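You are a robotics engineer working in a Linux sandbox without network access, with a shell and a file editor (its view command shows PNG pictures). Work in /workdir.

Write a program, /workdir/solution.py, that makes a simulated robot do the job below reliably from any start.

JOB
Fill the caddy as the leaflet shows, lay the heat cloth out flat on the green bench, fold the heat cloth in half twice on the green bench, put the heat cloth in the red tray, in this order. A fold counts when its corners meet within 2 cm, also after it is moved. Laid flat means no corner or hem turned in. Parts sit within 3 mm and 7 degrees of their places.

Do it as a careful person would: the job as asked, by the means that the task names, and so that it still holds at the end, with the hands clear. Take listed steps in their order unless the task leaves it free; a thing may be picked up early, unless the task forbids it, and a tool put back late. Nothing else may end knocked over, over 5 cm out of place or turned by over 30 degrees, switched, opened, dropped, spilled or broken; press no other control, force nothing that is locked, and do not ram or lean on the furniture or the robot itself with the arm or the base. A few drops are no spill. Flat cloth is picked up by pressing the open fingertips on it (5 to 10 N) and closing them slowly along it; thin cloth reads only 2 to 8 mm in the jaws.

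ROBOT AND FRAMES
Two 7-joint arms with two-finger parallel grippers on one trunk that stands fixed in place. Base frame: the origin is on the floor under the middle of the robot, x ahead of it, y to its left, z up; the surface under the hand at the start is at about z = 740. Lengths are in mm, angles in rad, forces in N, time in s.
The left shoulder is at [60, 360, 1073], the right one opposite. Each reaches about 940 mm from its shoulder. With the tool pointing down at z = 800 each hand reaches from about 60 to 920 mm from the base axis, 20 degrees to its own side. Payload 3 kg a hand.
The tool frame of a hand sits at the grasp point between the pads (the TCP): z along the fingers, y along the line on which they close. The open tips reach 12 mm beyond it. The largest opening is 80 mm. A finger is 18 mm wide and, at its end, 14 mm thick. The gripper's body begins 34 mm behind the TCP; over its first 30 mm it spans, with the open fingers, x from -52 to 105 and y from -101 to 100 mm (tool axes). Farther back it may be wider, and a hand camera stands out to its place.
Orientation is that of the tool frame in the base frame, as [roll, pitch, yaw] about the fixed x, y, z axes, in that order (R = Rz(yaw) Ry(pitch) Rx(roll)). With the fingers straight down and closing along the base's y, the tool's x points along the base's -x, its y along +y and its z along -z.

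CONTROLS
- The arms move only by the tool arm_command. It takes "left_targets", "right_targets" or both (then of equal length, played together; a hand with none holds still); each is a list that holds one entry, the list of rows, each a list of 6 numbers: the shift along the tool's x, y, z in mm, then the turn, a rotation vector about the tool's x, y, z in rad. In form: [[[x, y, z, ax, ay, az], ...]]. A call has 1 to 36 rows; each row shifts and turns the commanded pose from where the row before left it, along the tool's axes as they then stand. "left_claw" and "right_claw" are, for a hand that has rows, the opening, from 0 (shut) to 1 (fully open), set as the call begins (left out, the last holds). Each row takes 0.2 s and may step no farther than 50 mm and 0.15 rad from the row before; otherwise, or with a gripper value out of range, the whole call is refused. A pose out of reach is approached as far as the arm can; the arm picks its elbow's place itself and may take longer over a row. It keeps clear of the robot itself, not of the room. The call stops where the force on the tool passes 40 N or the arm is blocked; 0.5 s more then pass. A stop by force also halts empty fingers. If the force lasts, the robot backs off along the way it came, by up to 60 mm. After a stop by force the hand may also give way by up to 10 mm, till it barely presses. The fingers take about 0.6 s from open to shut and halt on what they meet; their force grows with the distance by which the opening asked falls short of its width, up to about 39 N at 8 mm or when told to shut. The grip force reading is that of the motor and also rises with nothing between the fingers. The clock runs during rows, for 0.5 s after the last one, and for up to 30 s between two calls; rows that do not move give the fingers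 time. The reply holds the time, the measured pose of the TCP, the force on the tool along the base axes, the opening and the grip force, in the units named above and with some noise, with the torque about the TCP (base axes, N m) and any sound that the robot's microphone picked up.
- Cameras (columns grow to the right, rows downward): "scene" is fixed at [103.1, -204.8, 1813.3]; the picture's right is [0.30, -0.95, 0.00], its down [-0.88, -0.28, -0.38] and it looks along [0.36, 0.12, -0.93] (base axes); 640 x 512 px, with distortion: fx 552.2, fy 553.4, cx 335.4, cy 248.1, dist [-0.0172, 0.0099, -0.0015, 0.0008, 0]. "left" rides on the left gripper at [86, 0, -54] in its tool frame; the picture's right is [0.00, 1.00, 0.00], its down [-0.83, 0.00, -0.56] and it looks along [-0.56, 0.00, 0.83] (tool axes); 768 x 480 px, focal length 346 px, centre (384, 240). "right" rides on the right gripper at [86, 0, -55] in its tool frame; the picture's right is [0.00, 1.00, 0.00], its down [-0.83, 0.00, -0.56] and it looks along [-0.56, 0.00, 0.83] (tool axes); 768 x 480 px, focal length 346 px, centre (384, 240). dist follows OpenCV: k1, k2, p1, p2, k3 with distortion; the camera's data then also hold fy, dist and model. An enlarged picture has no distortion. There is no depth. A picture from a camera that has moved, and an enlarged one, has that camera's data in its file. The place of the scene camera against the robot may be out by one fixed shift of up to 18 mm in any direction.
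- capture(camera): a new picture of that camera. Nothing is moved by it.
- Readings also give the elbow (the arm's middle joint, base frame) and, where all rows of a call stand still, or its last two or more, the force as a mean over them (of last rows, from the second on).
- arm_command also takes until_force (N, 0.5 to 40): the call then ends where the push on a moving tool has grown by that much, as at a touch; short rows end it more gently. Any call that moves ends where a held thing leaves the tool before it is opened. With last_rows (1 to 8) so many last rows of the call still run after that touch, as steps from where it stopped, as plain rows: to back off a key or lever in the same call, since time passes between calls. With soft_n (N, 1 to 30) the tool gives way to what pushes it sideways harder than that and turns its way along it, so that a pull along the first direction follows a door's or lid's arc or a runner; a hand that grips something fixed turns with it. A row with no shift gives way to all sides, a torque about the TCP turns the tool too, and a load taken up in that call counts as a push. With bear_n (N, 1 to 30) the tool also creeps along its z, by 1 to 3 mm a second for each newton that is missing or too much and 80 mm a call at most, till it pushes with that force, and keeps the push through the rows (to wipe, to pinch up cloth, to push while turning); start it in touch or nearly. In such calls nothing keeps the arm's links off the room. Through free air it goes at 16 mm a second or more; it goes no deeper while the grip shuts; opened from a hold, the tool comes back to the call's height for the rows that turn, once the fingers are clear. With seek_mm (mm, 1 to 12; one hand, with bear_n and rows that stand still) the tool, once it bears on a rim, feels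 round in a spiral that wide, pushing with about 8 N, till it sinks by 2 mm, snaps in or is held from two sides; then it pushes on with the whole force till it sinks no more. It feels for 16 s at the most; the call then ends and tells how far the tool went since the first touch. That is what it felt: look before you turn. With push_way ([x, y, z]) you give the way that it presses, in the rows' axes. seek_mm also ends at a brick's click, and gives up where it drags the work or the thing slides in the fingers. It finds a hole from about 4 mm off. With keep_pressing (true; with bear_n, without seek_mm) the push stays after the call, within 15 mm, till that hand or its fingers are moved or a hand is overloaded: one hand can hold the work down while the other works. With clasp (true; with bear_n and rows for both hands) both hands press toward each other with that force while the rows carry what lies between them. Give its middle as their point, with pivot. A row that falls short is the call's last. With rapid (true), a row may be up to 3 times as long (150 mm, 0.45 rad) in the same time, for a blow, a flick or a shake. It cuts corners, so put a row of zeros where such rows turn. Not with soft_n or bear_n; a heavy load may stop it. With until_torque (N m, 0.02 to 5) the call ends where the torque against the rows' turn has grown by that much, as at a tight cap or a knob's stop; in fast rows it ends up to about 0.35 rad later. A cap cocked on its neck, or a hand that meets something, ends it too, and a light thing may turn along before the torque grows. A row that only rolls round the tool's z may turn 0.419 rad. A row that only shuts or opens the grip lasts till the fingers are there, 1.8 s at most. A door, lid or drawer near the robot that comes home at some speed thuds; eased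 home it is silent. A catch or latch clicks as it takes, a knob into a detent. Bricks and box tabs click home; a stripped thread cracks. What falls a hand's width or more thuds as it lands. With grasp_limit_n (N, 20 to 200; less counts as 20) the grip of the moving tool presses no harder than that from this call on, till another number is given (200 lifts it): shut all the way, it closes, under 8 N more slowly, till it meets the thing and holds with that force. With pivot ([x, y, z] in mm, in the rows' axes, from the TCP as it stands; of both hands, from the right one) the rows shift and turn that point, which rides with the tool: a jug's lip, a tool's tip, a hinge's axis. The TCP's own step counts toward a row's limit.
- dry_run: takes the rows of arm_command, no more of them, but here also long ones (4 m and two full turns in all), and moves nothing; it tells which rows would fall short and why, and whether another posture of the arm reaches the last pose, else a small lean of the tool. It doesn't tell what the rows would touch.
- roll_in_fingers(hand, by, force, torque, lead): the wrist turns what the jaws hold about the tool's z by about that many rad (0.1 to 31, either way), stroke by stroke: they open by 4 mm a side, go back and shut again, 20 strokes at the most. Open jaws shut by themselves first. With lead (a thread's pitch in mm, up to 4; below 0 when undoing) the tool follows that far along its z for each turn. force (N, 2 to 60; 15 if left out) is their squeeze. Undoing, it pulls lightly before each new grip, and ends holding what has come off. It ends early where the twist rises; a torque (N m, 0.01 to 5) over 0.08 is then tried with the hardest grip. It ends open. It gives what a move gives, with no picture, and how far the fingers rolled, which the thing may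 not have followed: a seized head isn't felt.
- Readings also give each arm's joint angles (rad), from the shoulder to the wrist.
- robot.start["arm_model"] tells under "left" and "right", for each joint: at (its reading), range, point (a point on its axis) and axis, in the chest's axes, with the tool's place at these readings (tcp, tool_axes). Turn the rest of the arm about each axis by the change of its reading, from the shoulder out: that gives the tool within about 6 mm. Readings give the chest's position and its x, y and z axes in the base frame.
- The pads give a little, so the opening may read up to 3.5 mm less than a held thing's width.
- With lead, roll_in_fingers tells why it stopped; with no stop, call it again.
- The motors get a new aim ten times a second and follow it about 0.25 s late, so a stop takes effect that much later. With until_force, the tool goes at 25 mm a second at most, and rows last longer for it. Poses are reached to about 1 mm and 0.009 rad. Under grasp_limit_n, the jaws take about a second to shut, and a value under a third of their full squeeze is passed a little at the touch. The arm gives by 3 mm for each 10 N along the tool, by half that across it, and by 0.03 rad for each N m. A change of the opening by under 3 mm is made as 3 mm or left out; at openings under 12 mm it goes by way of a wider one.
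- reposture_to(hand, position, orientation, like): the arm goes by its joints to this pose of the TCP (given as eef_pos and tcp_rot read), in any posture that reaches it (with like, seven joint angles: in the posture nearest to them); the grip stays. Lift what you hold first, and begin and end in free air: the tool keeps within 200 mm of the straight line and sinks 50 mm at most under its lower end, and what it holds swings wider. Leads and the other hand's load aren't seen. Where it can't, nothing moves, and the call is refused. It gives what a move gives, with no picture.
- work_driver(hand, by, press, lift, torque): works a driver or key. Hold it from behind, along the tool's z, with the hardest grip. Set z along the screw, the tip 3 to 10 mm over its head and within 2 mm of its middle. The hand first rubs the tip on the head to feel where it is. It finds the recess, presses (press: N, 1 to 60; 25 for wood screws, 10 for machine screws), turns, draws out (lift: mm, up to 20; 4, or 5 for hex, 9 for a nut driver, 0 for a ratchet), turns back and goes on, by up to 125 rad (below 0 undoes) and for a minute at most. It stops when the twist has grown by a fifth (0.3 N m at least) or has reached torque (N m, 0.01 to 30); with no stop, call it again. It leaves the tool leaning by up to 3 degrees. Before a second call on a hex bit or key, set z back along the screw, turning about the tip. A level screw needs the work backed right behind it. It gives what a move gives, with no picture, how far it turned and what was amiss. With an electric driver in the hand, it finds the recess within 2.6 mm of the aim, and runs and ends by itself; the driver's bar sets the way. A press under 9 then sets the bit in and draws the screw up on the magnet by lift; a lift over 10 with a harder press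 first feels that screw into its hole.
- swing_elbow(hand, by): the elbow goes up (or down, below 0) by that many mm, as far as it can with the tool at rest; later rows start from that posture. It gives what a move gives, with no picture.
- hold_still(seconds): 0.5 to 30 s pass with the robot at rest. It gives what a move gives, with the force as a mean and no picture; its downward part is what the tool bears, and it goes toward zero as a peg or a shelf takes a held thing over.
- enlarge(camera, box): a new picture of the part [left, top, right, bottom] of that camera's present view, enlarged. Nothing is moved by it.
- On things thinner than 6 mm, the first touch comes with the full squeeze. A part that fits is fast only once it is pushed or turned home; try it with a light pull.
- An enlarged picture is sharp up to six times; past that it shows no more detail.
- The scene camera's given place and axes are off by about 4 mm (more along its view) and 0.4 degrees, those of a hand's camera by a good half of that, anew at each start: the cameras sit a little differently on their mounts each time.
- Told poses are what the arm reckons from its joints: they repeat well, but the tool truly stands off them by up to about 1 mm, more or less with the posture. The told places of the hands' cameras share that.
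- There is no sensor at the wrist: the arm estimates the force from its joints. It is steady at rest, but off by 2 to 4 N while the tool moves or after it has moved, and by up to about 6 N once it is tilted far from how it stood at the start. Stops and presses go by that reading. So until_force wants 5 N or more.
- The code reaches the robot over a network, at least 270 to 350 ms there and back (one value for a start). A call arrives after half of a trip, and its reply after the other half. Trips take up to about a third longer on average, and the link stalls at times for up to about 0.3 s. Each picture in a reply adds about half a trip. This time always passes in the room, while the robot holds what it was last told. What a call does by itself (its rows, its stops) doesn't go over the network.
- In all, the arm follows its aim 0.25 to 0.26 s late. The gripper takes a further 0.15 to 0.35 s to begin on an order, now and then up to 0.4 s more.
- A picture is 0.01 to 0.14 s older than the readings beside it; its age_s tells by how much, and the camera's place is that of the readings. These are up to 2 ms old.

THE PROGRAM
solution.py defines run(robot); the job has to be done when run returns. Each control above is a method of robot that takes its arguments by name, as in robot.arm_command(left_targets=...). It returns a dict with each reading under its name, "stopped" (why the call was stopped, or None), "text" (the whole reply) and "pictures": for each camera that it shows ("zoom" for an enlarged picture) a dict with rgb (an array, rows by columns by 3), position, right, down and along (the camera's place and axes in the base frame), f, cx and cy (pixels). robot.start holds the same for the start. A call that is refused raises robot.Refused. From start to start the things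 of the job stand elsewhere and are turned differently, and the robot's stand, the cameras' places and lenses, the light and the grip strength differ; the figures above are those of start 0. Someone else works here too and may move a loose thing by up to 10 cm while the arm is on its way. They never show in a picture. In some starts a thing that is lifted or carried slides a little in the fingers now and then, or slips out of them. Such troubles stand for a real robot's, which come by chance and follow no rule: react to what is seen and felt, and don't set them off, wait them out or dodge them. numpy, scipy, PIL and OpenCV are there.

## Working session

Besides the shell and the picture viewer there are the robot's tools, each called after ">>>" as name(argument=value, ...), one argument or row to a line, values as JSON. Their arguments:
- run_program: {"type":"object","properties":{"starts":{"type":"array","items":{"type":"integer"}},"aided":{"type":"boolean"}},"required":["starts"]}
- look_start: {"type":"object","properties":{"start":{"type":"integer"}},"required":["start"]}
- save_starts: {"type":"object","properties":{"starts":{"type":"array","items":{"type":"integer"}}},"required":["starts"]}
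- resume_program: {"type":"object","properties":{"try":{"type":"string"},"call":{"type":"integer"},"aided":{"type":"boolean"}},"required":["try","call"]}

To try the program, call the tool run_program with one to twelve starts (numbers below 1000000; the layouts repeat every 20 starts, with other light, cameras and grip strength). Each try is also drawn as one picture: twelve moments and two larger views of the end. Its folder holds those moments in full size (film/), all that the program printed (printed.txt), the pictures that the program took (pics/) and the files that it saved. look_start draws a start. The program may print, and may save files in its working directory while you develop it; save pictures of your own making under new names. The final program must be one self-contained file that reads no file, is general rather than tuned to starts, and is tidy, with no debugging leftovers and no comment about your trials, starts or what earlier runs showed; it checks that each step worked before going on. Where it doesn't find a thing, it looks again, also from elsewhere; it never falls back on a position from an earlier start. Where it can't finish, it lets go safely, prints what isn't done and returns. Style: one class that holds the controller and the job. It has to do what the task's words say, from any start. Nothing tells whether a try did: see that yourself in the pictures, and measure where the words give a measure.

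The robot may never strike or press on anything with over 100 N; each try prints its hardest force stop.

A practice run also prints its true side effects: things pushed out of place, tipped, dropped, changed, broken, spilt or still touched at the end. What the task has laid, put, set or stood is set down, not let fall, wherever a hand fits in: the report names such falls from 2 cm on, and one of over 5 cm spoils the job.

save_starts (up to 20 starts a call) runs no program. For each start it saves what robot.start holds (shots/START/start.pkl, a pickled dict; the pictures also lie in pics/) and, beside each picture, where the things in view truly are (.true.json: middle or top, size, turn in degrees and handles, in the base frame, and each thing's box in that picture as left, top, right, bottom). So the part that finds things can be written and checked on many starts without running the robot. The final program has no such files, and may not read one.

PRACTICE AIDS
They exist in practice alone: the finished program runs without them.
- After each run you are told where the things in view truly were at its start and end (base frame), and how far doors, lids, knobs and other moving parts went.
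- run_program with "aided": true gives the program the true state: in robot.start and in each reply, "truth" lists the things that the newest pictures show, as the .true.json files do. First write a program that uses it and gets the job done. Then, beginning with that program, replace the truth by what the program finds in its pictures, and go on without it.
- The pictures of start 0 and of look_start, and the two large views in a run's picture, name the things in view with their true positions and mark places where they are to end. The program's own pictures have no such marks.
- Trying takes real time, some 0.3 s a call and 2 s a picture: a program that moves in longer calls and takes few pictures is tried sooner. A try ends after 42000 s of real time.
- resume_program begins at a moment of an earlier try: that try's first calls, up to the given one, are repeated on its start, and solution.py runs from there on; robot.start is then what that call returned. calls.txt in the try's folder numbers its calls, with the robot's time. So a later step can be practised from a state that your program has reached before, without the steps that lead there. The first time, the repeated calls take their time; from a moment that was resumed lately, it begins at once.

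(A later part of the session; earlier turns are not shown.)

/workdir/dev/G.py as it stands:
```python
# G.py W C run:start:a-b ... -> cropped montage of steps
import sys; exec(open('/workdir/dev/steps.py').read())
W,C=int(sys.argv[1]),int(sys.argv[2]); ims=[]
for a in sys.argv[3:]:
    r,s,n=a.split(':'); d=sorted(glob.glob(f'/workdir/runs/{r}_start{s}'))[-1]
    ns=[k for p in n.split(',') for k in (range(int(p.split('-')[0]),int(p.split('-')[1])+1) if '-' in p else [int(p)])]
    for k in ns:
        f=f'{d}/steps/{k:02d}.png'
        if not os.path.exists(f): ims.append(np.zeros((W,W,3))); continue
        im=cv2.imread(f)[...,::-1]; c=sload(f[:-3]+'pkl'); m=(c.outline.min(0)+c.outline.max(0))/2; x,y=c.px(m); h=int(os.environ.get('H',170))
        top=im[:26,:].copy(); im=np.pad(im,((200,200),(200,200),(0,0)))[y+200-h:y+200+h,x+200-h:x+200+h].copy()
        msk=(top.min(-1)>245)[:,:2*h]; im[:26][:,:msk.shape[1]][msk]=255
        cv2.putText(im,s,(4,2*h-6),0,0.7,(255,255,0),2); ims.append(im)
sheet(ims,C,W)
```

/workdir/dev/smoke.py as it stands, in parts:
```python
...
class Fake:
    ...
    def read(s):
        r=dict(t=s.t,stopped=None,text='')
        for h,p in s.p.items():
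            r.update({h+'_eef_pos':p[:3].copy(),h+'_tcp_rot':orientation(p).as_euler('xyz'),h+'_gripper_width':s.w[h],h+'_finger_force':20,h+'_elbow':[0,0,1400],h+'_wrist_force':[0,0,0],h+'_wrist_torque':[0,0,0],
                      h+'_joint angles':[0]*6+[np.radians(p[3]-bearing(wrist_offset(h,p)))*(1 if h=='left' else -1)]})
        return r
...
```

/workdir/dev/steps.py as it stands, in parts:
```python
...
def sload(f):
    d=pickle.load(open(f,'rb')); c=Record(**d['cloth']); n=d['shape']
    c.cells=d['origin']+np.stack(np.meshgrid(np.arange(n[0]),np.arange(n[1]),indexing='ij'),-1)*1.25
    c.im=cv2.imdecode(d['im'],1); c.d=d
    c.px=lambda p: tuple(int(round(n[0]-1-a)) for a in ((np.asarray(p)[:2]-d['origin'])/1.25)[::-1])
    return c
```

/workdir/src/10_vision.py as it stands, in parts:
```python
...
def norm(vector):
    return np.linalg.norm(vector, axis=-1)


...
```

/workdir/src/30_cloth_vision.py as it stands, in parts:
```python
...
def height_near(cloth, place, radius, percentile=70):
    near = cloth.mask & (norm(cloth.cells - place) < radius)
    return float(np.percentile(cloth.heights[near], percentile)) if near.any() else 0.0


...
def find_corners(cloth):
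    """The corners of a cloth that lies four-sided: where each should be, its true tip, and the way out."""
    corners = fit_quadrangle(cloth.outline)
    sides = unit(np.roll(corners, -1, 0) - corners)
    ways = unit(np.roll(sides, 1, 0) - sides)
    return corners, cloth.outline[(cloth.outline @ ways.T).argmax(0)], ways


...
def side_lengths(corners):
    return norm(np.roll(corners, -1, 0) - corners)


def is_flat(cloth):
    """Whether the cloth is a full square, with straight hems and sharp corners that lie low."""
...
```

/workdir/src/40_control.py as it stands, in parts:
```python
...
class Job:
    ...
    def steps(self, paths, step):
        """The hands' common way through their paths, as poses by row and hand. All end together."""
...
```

View /workdir/v/m.png

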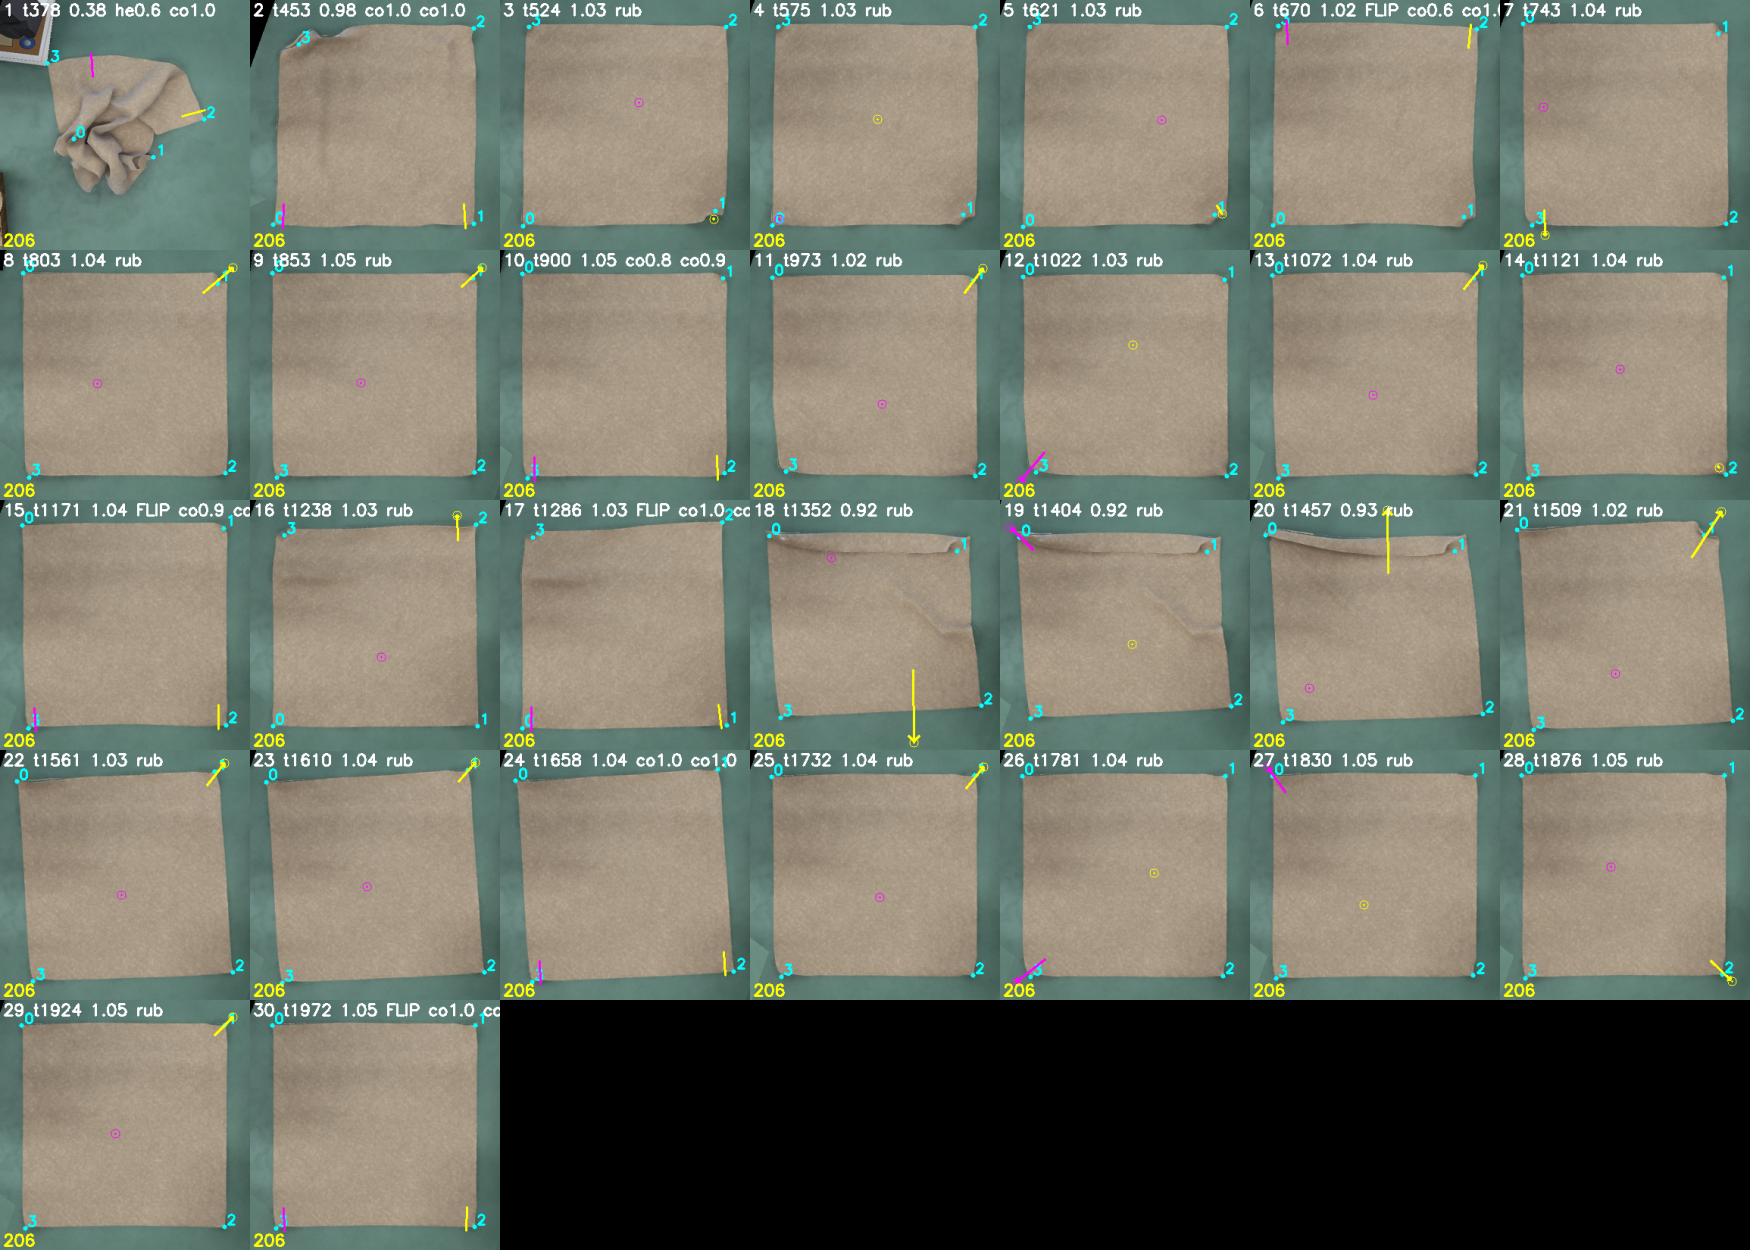

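```bash
cd /workdir && H=165 python dev/G.py 220 8 123:210:3-26 123:207:16-31 && cat dev/steps.py | head -30
```

```text
exec(open('/workdir/dev/V.py').read().split("if __name__")[0])
def sload(f):
    d=pickle.load(open(f,'rb')); c=Record(**d['cloth']); n=d['shape']
    c.cells=d['origin']+np.stack(np.meshgrid(np.arange(n[0]),np.arange(n[1]),indexing='ij'),-1)*1.25
    c.im=cv2.imdecode(d['im'],1); c.d=d
    c.px=lambda p: tuple(int(round(n[0]-1-a)) for a in ((np.asarray(p)[:2]-d['origin'])/1.25)[::-1])
    return c
```

View /workdir/v/m.png

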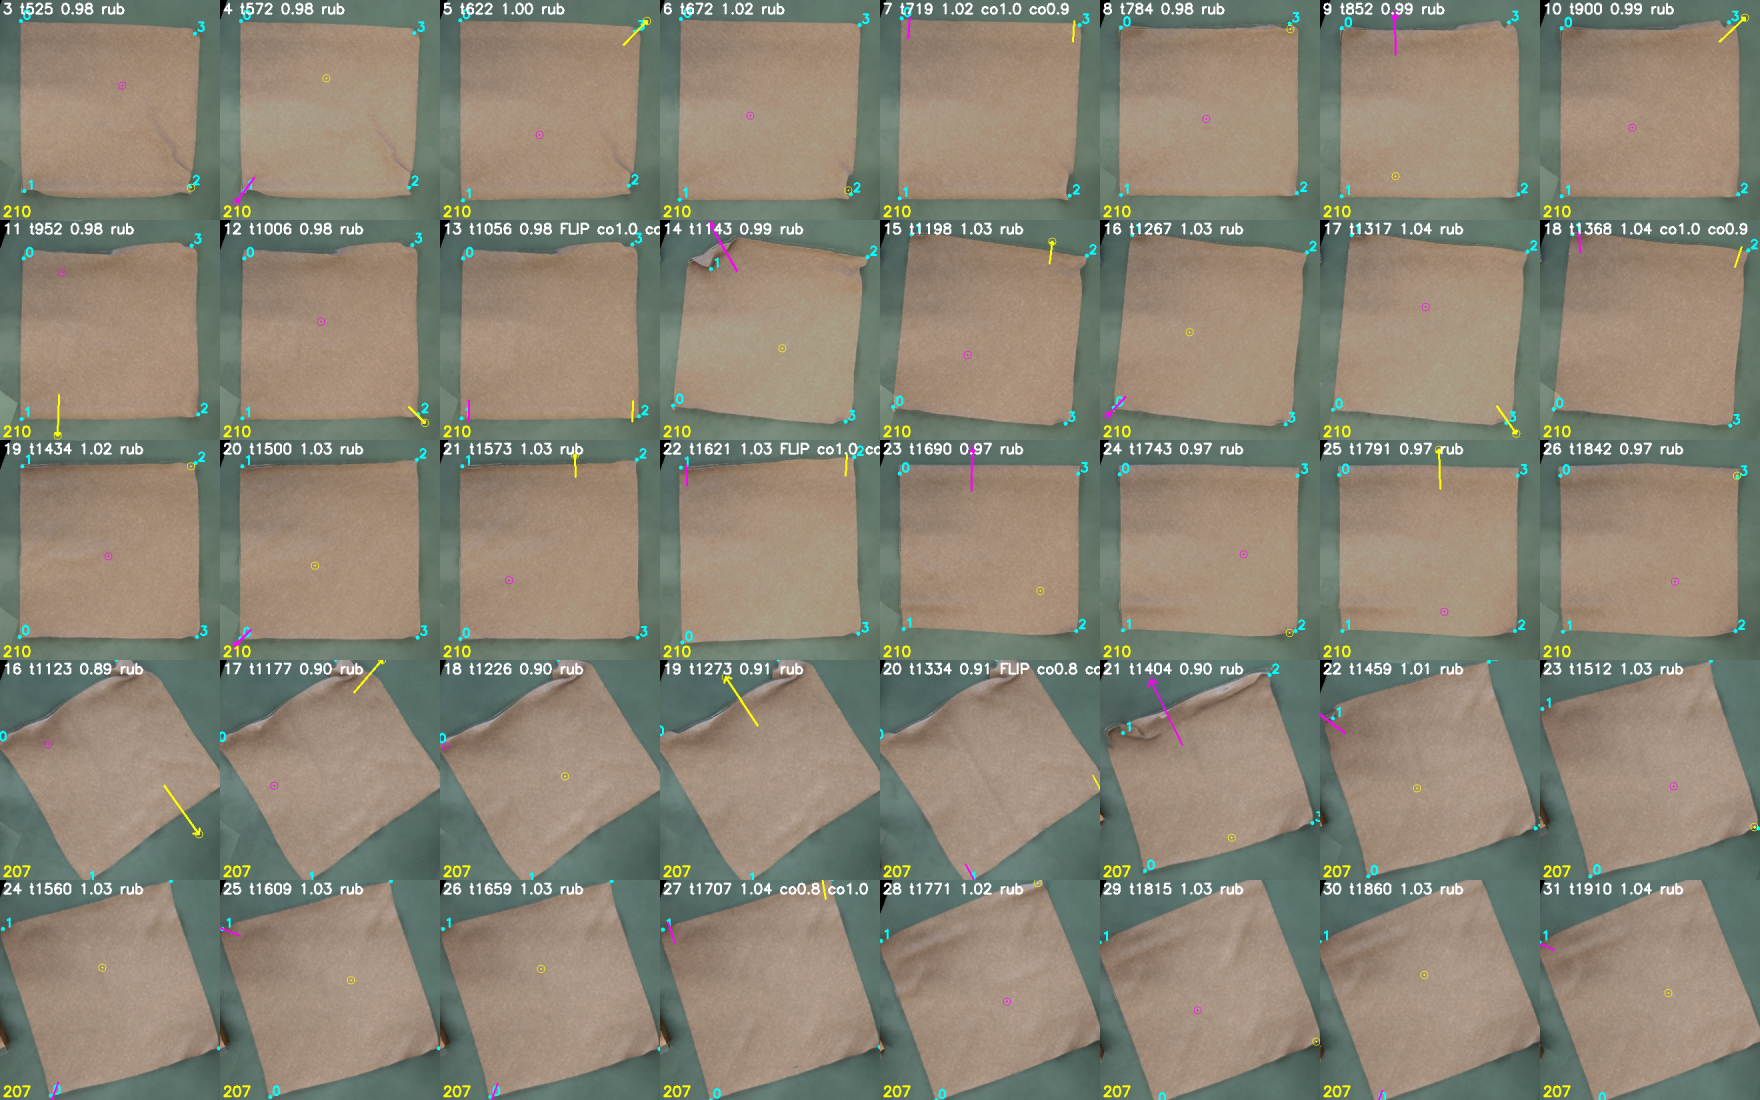

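```bash
cd /workdir && cat > dev/FL.py <<'E'
import sys; exec(open('/workdir/dev/steps.py').read())
for f in sorted(glob.glob(f'/workdir/runs/{sys.argv[1]}_start*/steps/*.pkl')):
    c=sload(f)
    if c.share<0.98 or not c.d['truth']: continue
    X=np.array(c.d['truth']['own_corners']); corners,tips,ways=find_corners(c)
    X=X[[norm(X[:,:2]-k).argmin() for k in corners]]; lack=((corners-X[:,:2])*ways).sum(1)
    hems=np.linspace(corners,np.roll(corners,-1,0),40); dev=KDTree(c.outline).query(hems)[0]
    h=[round(height_near(c,t-w*6,6,50)) for t,w in zip(tips,ways)]
    if lack.max()>float(sys.argv[2]) or side_lengths(X[:,:2]).min()<315: continue
    print(f.split('start')[1][:3],f[-6:-4],'F' if is_flat(c) else '-','lack',lack.round().astype(int),'z',(X[:,2]-741).astype(int),'side',round(side_lengths(X[:,:2]).min()),'|',round(side_lengths(corners).min()),round(side_lengths(tips).min()),'dev',round(dev[0].max()),round(dev[3:-3].max()),'h',h)
E
python dev/FL.py 123 14 | sed -E 's/  +/ /g; s/[][,]//g'
```

```text
201 03 - lack 0 4 5 3 z 0 0 0 0 side 322 | 328 320 dev 6 2 h 5 11 6 4
201 04 F lack  0 5 3 -2 z 0 0 0 0 side 330 | 332 327 dev 7 2 h 6 5 4 5
201 05 F lack  0 5 3 -2 z 0 0 0 0 side 330 | 332 327 dev 7 2 h 6 5 4 5
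201 13 - lack 13 2 5 0 z 2 5 0 6 side 319 | 327 317 dev 13 12 h 12 6 4 7
201 14 F lack  0 2 6 -1 z 1 5 0 6 side 319 | 327 319 dev 5 3 h 6 6 4 7
201 15 F lack  0 2 6 -1 z 1 5 0 3 side 323 | 329 324 dev 4 3 h 6 6 4 6
201 16 F lack  0 2 6 -1 z 1 5 0 3 side 323 | 329 324 dev 4 3 h 6 6 4 6
203 04 - lack -1 6 1 -2 z  0 11 0 4 side 327 | 332 331 dev 3 3 h 4 11 3 6
203 06 - lack -1 -8 0 2 z 1 9 0 0 side 323 | 315 324 dev 6 6 h 6 8 2 2
203 07 - lack -1 -4 -2 2 z 0 9 0 0 side 321 | 318 322 dev 3 5 h 5 8 4 4
203 09 - lack  0 1 6 -1 z  1 6 14 0 side 326 | 330 327 dev 5 3 h 4 7 17 4
203 10 - lack  0 1 5 -1 z  1 6 13 0 side 327 | 330 328 dev 4 3 h 4 5 15 3
203 12 F lack -1 4 2 6 z  0 0 3 14 side 327 | 333 325 dev 6 3 h 5 9 4 5
203 13 F lack -1 4 2 6 z  0 0 3 14 side 327 | 333 325 dev 6 3 h 5 9 4 5
204 04 F lack 7 3 4 2 z 0 0 3 0 side 321 | 328 324 dev 7 3 h 4 5 4 4
204 05 F lack 7 3 4 2 z 0 0 3 0 side 321 | 328 324 dev 7 3 h 4 5 4 4
204 18 - lack 4 2 4 8 z  0 4 11 0 side 317 | 316 319 dev 10 5 h 3 4 10 6
204 19 - lack 4 2 3 7 z  0 4 10 0 side 318 | 318 320 dev 9 4 h 3 4 8 6
204 20 F lack 4 3 3 5 z  0 4 11 0 side 320 | 324 320 dev 7 2 h 3 5 9 5
204 21 F lack 4 2 2 5 z  0 4 10 0 side 320 | 326 320 dev 6 2 h 3 4 8 6
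204 22 F lack 4 2 2 5 z  0 4 10 0 side 320 | 326 320 dev 6 2 h 3 4 8 6
205 03 - lack  3 12 3 0 z 0 1 1 0 side 319 | 331 317 dev 12 9 h 6 13 4 4
205 04 F lack  2 -1 2 2 z 0 0 0 0 side 331 | 332 330 dev 3 3 h 6 4 3 2
205 05 F lack  2 -1 2 2 z 0 0 0 0 side 331 | 332 330 dev 3 3 h 6 4 3 2
205 19 - lack 4 1 8 7 z 13 3 14 0 side 317 | 323 319 dev 7 3 h 11 5 10 3
205 20 - lack 4 1 6 7 z 13 3 12 0 side 317 | 323 321 dev 6 2 h 11 6 11 3
205 21 - lack 5 0 6 7 z 14 3 12 0 side 320 | 327 324 dev 6 2 h 12 5 11 3
205 22 - lack 5 0 5 8 z 14 3 12 0 side 319 | 328 324 dev 7 3 h 12 5 11 2
205 23 F lack 5 1 2 3 z 3 0 6 0 side 324 | 327 325 dev 7 2 h 5 3 5 4
205 24 F lack 5 1 2 3 z 3 0 6 0 side 324 | 327 325 dev 7 2 h 5 3 5 4
205 28 - lack  2 0 11 9 z 0 0 0 4 side 320 | 330 319 dev 11 7 h 4 4 13 10
205 29 F lack 3 0 3 6 z 0 0 0 1 side 328 | 333 327 dev 5 2 h 4 4 4 5
205 30 F lack 3 0 3 6 z 0 0 0 1 side 328 | 333 327 dev 5 2 h 4 4 4 5
206 09 - lack 4 7 9 0 z  0 11 17 6 side 321 | 334 330 dev 6 2 h 7 8 14 6
206 10 - lack  5 7 10 0 z  0 11 17 6 side 321 | 334 329 dev 6 2 h 6 8 14 8
206 13 - lack  2 1 11 1 z  0 9 16 6 side 324 | 333 327 dev 4 3 h 6 6 14 6
206 14 - lack  1 1 10 2 z  0 9 16 6 side 325 | 333 328 dev 4 3 h 6 7 12 8
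206 15 - lack  1 1 11 1 z  0 6 16 6 side 325 | 334 330 dev 4 3 h 6 6 13 6
206 22 - lack  3 3 7 -1 z  0 5 13 10 side 327 | 331 330 dev 5 2 h 7 5 12 11
206 23 - lack  3 1 4 -2 z  0 5 12 7 side 333 | 332 332 dev 4 2 h 6 5 11 8
206 24 - lack  3 1 4 -2 z  0 5 12 7 side 333 | 331 332 dev 4 2 h 7 5 11 7
206 25 - lack 8 6 5 1 z  0 13 12 7 side 316 | 332 322 dev 9 2 h 8 9 12 10
206 26 - lack 5 6 2 8 z 12 12 7 0 side 318 | 334 325 dev 9 3 h 8 11 8 6
206 27 - lack 3 4 6 2 z  0 12 12 7 side 326 | 335 330 dev 4 3 h 6 8 11 9
206 28 - lack 2 5 6 1 z  0 12 12 6 side 325 | 334 330 dev 4 3 h 6 9 12 9
206 29 - lack 2 1 6 1 z  0 5 12 6 side 328 | 335 330 dev 4 3 h 5 5 12 8
206 30 - lack 2 1 5 2 z  0 5 12 6 side 328 | 335 332 dev 4 3 h 6 6 12 8
207 04 - lack  5 7 1 11 z  0 0 0 10 side 325 | 330 324 dev 9 2 h 7 6 4 9
207 05 - lack 3 7 1 4 z 0 0 0 6 side 328 | 332 327 dev 9 2 h 5 6 4 6
207 06 F lack 2 3 0 5 z 0 0 0 6 side 332 | 334 329 dev 5 2 h 5 4 4 5
207 07 F lack 2 3 0 5 z 0 0 0 6 side 332 | 334 329 dev 5 2 h 5 4 4 5
207 23 - lack  4 10 -3 8 z  9 4 1 16 side 325 | 329 324 dev 8 3 h 10 9 3 5
207 24 - lack  4 9 -3 8 z  9 3 1 16 side 326 | 329 325 dev 8 3 h 10 7 3 19
207 25 - lack  3 8 -4 8 z  8 3 1 16 side 327 | 328 325 dev 8 3 h 10 7 3 21
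207 26 - lack  3 8 -3 8 z  8 3 1 16 side 327 | 328 325 dev 8 4 h 9 6 2 21
207 27 - lack  2 7 -2 7 z  7 3 1 16 side 328 | 332 327 dev 7 2 h 9 7 3 19
207 28 - lack 4 8 6 8 z  7 4 4 17 side 317 | 327 322 dev 7 9 h 8 7 10 15
207 29 - lack 4 6 1 8 z  7 4 2 17 side 320 | 328 325 dev 6 2 h 9 7 5 14
207 30 - lack 4 7 0 8 z  7 4 2 17 side 320 | 328 325 dev 6 2 h 9 8 4 15
207 31 - lack 3 7 0 8 z  7 4 2 17 side 321 | 329 326 dev 6 2 h 9 7 4 13
207 32 - lack 3 6 0 6 z  7 4 2 15 side 323 | 330 328 dev 6 2 h 8 7 4 13
207 33 - lack 3 6 0 6 z  7 4 2 15 side 324 | 330 328 dev 6 2 h 9 7 5 15
208 03 F lack  3 5 7 -1 z  1 0 11 5 side 326 | 334 326 dev 7 2 h 4 4 10 7
208 04 F lack  3 5 5 -1 z 1 0 8 5 side 328 | 334 329 dev 5 2 h 4 4 10 7
208 05 F lack  3 5 5 -1 z 1 0 8 5 side 329 | 334 330 dev 5 3 h 4 4 10 8
208 06 F lack  3 5 5 -1 z 1 0 8 5 side 329 | 334 330 dev 5 3 h 4 4 10 8
209 04 F lack 1 3 3 1 z 0 1 0 0 side 328 | 331 327 dev 4 2 h 7 6 5 6
209 05 F lack  1 3 3 -1 z 0 1 0 0 side 328 | 332 328 dev 4 2 h 8 7 6 4
209 06 F lack  1 3 3 -1 z 0 1 0 0 side 328 | 332 328 dev 4 2 h 8 7 6 4
210 06 F lack  9 5 -2 3 z 0 9 0 0 side 317 | 327 321 dev 4 3 h 10 8 1 3
210 07 - lack  7 6 -3 3 z 0 9 0 0 side 319 | 325 319 dev 4 3 h 11 8 2 2
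210 17 - lack 13 1 5 1 z  2 0 13 8 side 324 | 333 320 dev 11 2 h 8 4 15 9
210 18 - lack 6 1 5 1 z  2 0 13 8 side 330 | 333 329 dev 5 2 h 8 4 17 9
210 19 - lack 1 8 6 3 z  8 4 0 17 side 320 | 323 320 dev 8 3 h 8 8 7 12
210 20 - lack 2 7 1 3 z  8 4 0 17 side 323 | 326 326 dev 5 3 h 9 8 5 21
210 21 - lack 1 7 2 3 z  8 4 0 17 side 324 | 326 324 dev 4 2 h 9 9 6 19
210 22 - lack 3 6 3 2 z  8 4 0 17 side 326 | 330 327 dev 6 3 h 8 8 6 17
213 03 F lack -1 5 1 8 z  0 0 5 12 side 319 | 324 321 dev 6 3 h 3 3 10 6
213 04 F lack  0 4 -2 6 z  0 0 0 13 side 325 | 328 328 dev 5 3 h 3 3 4 8
213 05 F lack  0 4 -2 6 z  0 0 0 13 side 325 | 328 328 dev 5 3 h 3 3 4 8
213 21 - lack 10 5 7 1 z 15 10 0 2 side 315 | 328 318 dev 8 7 h 15 9 9 5
213 22 F lack 6 3 7 0 z  5 10 0 2 side 315 | 326 318 dev 7 5 h 7 10 8 7
213 23 F lack 6 3 7 0 z  5 10 0 2 side 317 | 326 320 dev 7 5 h 7 10 9 6
213 24 F lack  3 -1 7 1 z 5 6 0 2 side 326 | 328 325 dev 8 4 h 6 7 9 6
213 25 F lack  3 -1 5 -1 z 5 6 0 2 side 327 | 327 329 dev 5 3 h 6 7 6 6
213 26 F lack  3 -1 5 -1 z 5 6 0 2 side 327 | 327 329 dev 5 3 h 6 7 6 6
215 03 - lack  0 6 0 -3 z 1 0 2 0 side 322 | 326 322 dev 8 7 h 4 4 6 4
215 05 F lack 2 7 1 1 z 0 0 0 0 side 324 | 331 326 dev 6 3 h 5 5 4 3
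215 06 F lack 2 7 1 1 z 0 0 0 0 side 324 | 331 326 dev 6 3 h 5 5 4 3
```

```bash
cd /workdir && sed -n 1,110p src/20_hand.py
```

```text
# ---------------------------------------------------------------- the hand and its ways
# A tool pose is (x, y, z, yaw, pitch, roll). With all angles zero the fingers point down, close
# along y, and the camera is on the robot's side. Pitch leans the wrist away from the camera.

DOWN = Rotation.from_euler('y', 180, degrees=True)
SHOULDERS = {'left': np.array([60.0, 360.0, 1073.0]), 'right': np.array([60.0, -360.0, 1073.0])}
OTHER = {'left': 'right', 'right': 'left'}
WRIST_REACH = (292.0, 768.0)
OUTWARD = {'left': -90.0, 'right': 90.0}  # yaws at which the hands face each other, cameras outward
LEAFLET_TOP = BENCH + 265
CARRY = HOLE_FLOOR + TUBE.height + 28  # height at which the foot of a part clears all others


def orientation(poses):
    return Rotation.from_euler('ZYX', np.asarray(poses, float)[..., 3:], degrees=True) * DOWN


def tool_pose(place, height, yaw=0.0, pitch=0.0, roll=0.0):
    return np.array([place[0], place[1], height, yaw, pitch, roll], float)


def raised(poses, height):
    poses = np.array(poses, float)
    poses[..., 2] = height
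    return poses


def pose_with(point, place, pose):
    """The pose, shifted so that a point of the tool's frame comes to a place."""
    return np.r_[place - orientation(pose).apply(point), pose[3:]]


def rows_between(poses):
    """The rows of a command that leads through the poses."""
    turns = orientation(poses)
    back = turns[:-1].inv()
    return np.hstack([back.apply(np.diff(poses[:, :3], axis=0)), (back * turns[1:]).as_rotvec()]).tolist()


def wrist_offset(hand, poses):
    """From the shoulder to the wrist."""
    return poses[..., :3] - 210 * orientation(poses).apply(UP) - SHOULDERS[hand]


def strain(hand, poses):
    """How far poses go beyond the arm's easy range, in mm of reach or degrees of twist."""
    offset = wrist_offset(hand, poses)
    twist = (poses[..., 3] - bearing(offset.T)) * (1 if hand == 'left' else -1)
    return np.max([WRIST_REACH[0] - norm(offset), norm(offset) - WRIST_REACH[1], -200 - twist, twist - 110], 0)


def within_reach(hand, poses):
    """The poses, shifted toward or away from the shoulder as far as the arm needs it."""
    offset = wrist_offset(hand, poses)
    low, high = (np.sqrt(np.maximum(limit ** 2 - offset[:, 2] ** 2, 0)) for limit in WRIST_REACH)
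    level = norm(offset[:, :2])
    poses = poses.copy()
    poses[:, :2] += unit(offset[:, :2]) * (np.clip(level, low, high) - level)[:, None]
    return poses


def clearance(poses, opening, points, closing=False):
    """For each pose, how near the hand comes to any of the points; negative where it covers one."""
    half, inner = opening / 2, -1e3 if closing else opening / 2
    boxes = np.array([  # spans along the tool's x, sideways from its middle, and behind the TCP
        (-9, 9, inner, half + 14, -12, 6), (-9, 9, inner, half + 17, 6, 12), (-9, 9, inner, half + 21, 12, 17),
        (-10, 10, inner, half + 26, 17, 35), (-21, 21, -1e3, 101, 34, 100), (-27, 27, -1e3, 101, 55, 100),
        (-52, 0, -1e3, 17, 44, 100), (0, 80, -1e3, 17, 69, 100), (75, 106, -1e3, 16, 49, 100),
        (-58, 58, -1e3, 58, 100, 280)], np.float32)
    poses = np.atleast_2d(poses)
    nearest = np.full(len(poses), 60.0)
    for index, (pose, axes) in enumerate(zip(poses, orientation(poses).as_matrix())):
        local = ((points - pose[:3]) @ axes * (1, 1, -1)).astype(np.float32)
        local[:, 1] = np.abs(local[:, 1])
        local = local[(np.abs(local[:, :2]).max(1) < 150) & (local[:, 2] > -50), None]
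        if len(local):
            outside = np.maximum(boxes[:, ::2] - local, local - boxes[:, 1::2])
            nearest[index] = (norm(np.maximum(outside, 0)) + np.minimum(outside.max(-1), 0)).min()
    return nearest


def part_points(name, pose, foot=BENCH):
    """Points on the surface of an upright part."""
    part = PARTS[name]
    rim = placed(ring(part.radius, 16, part.square)[0], pose)
    top = part.height if name in TUBE_COLOURS else part.band[1]
    layers = [at(rim, foot + height) for height in np.arange(top, 20, -9)]
    return np.vstack(layers + [at([pose] * 3, foot + np.linspace(top, part.height, 3))])


def caddy_points(pose):
    return at(placed(grid((-85, -55), (86, 56), 10).reshape(-1, 2), pose), CADDY_TOP)


def leaflet_points(pose):
    points = grid((0, -216), (193, 217), 12).reshape(-1, 2)
    heights = np.interp(points[:, 0], (0, 136, 160, 193), (BENCH + 15, LEAFLET_TOP, LEAFLET_TOP, BENCH + 15))
    return at(placed(points, pose), heights)


def tray_points(pose):
    return at(placed(ring(115, 80, square=True)[0], pose), BENCH + 30)


def grip_options(name, pose, height, pitch, shift, opening, points):
    """The tool poses within reach that hold a standing part, with the room that each leaves."""
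    yaws = pose[2] + np.arange(-450, 451, 90 if PARTS[name].square else 5)
    poses = np.column_stack([at(pose[:2] + heading(yaws) * shift, height), yaws, 0 * yaws + pitch, 0 * yaws])
```

```bash
cd /workdir && H=190 python dev/G.py 220 8 123:204:8-15 123:215:9-12 123:201:8-11 123:205:6-13 123:213:9-16 && grep -h "square" runs/123_start*/log.txt | cut -d']' -f2 | sort -u | tr '\n' ' '
```

```text
 square [ 490. -150.   25.  square [ 500. -130.    0.  square [ 510. -140.   20.  square [ 550. -130.   15.  square [ 550. -190.    0.  square [520. -90.   5.  square [530.  50.   0.  square [530. -70.   0.  square [550. -10.   0.  square [550. -80.   0.  square [570.   0.   0. 
```

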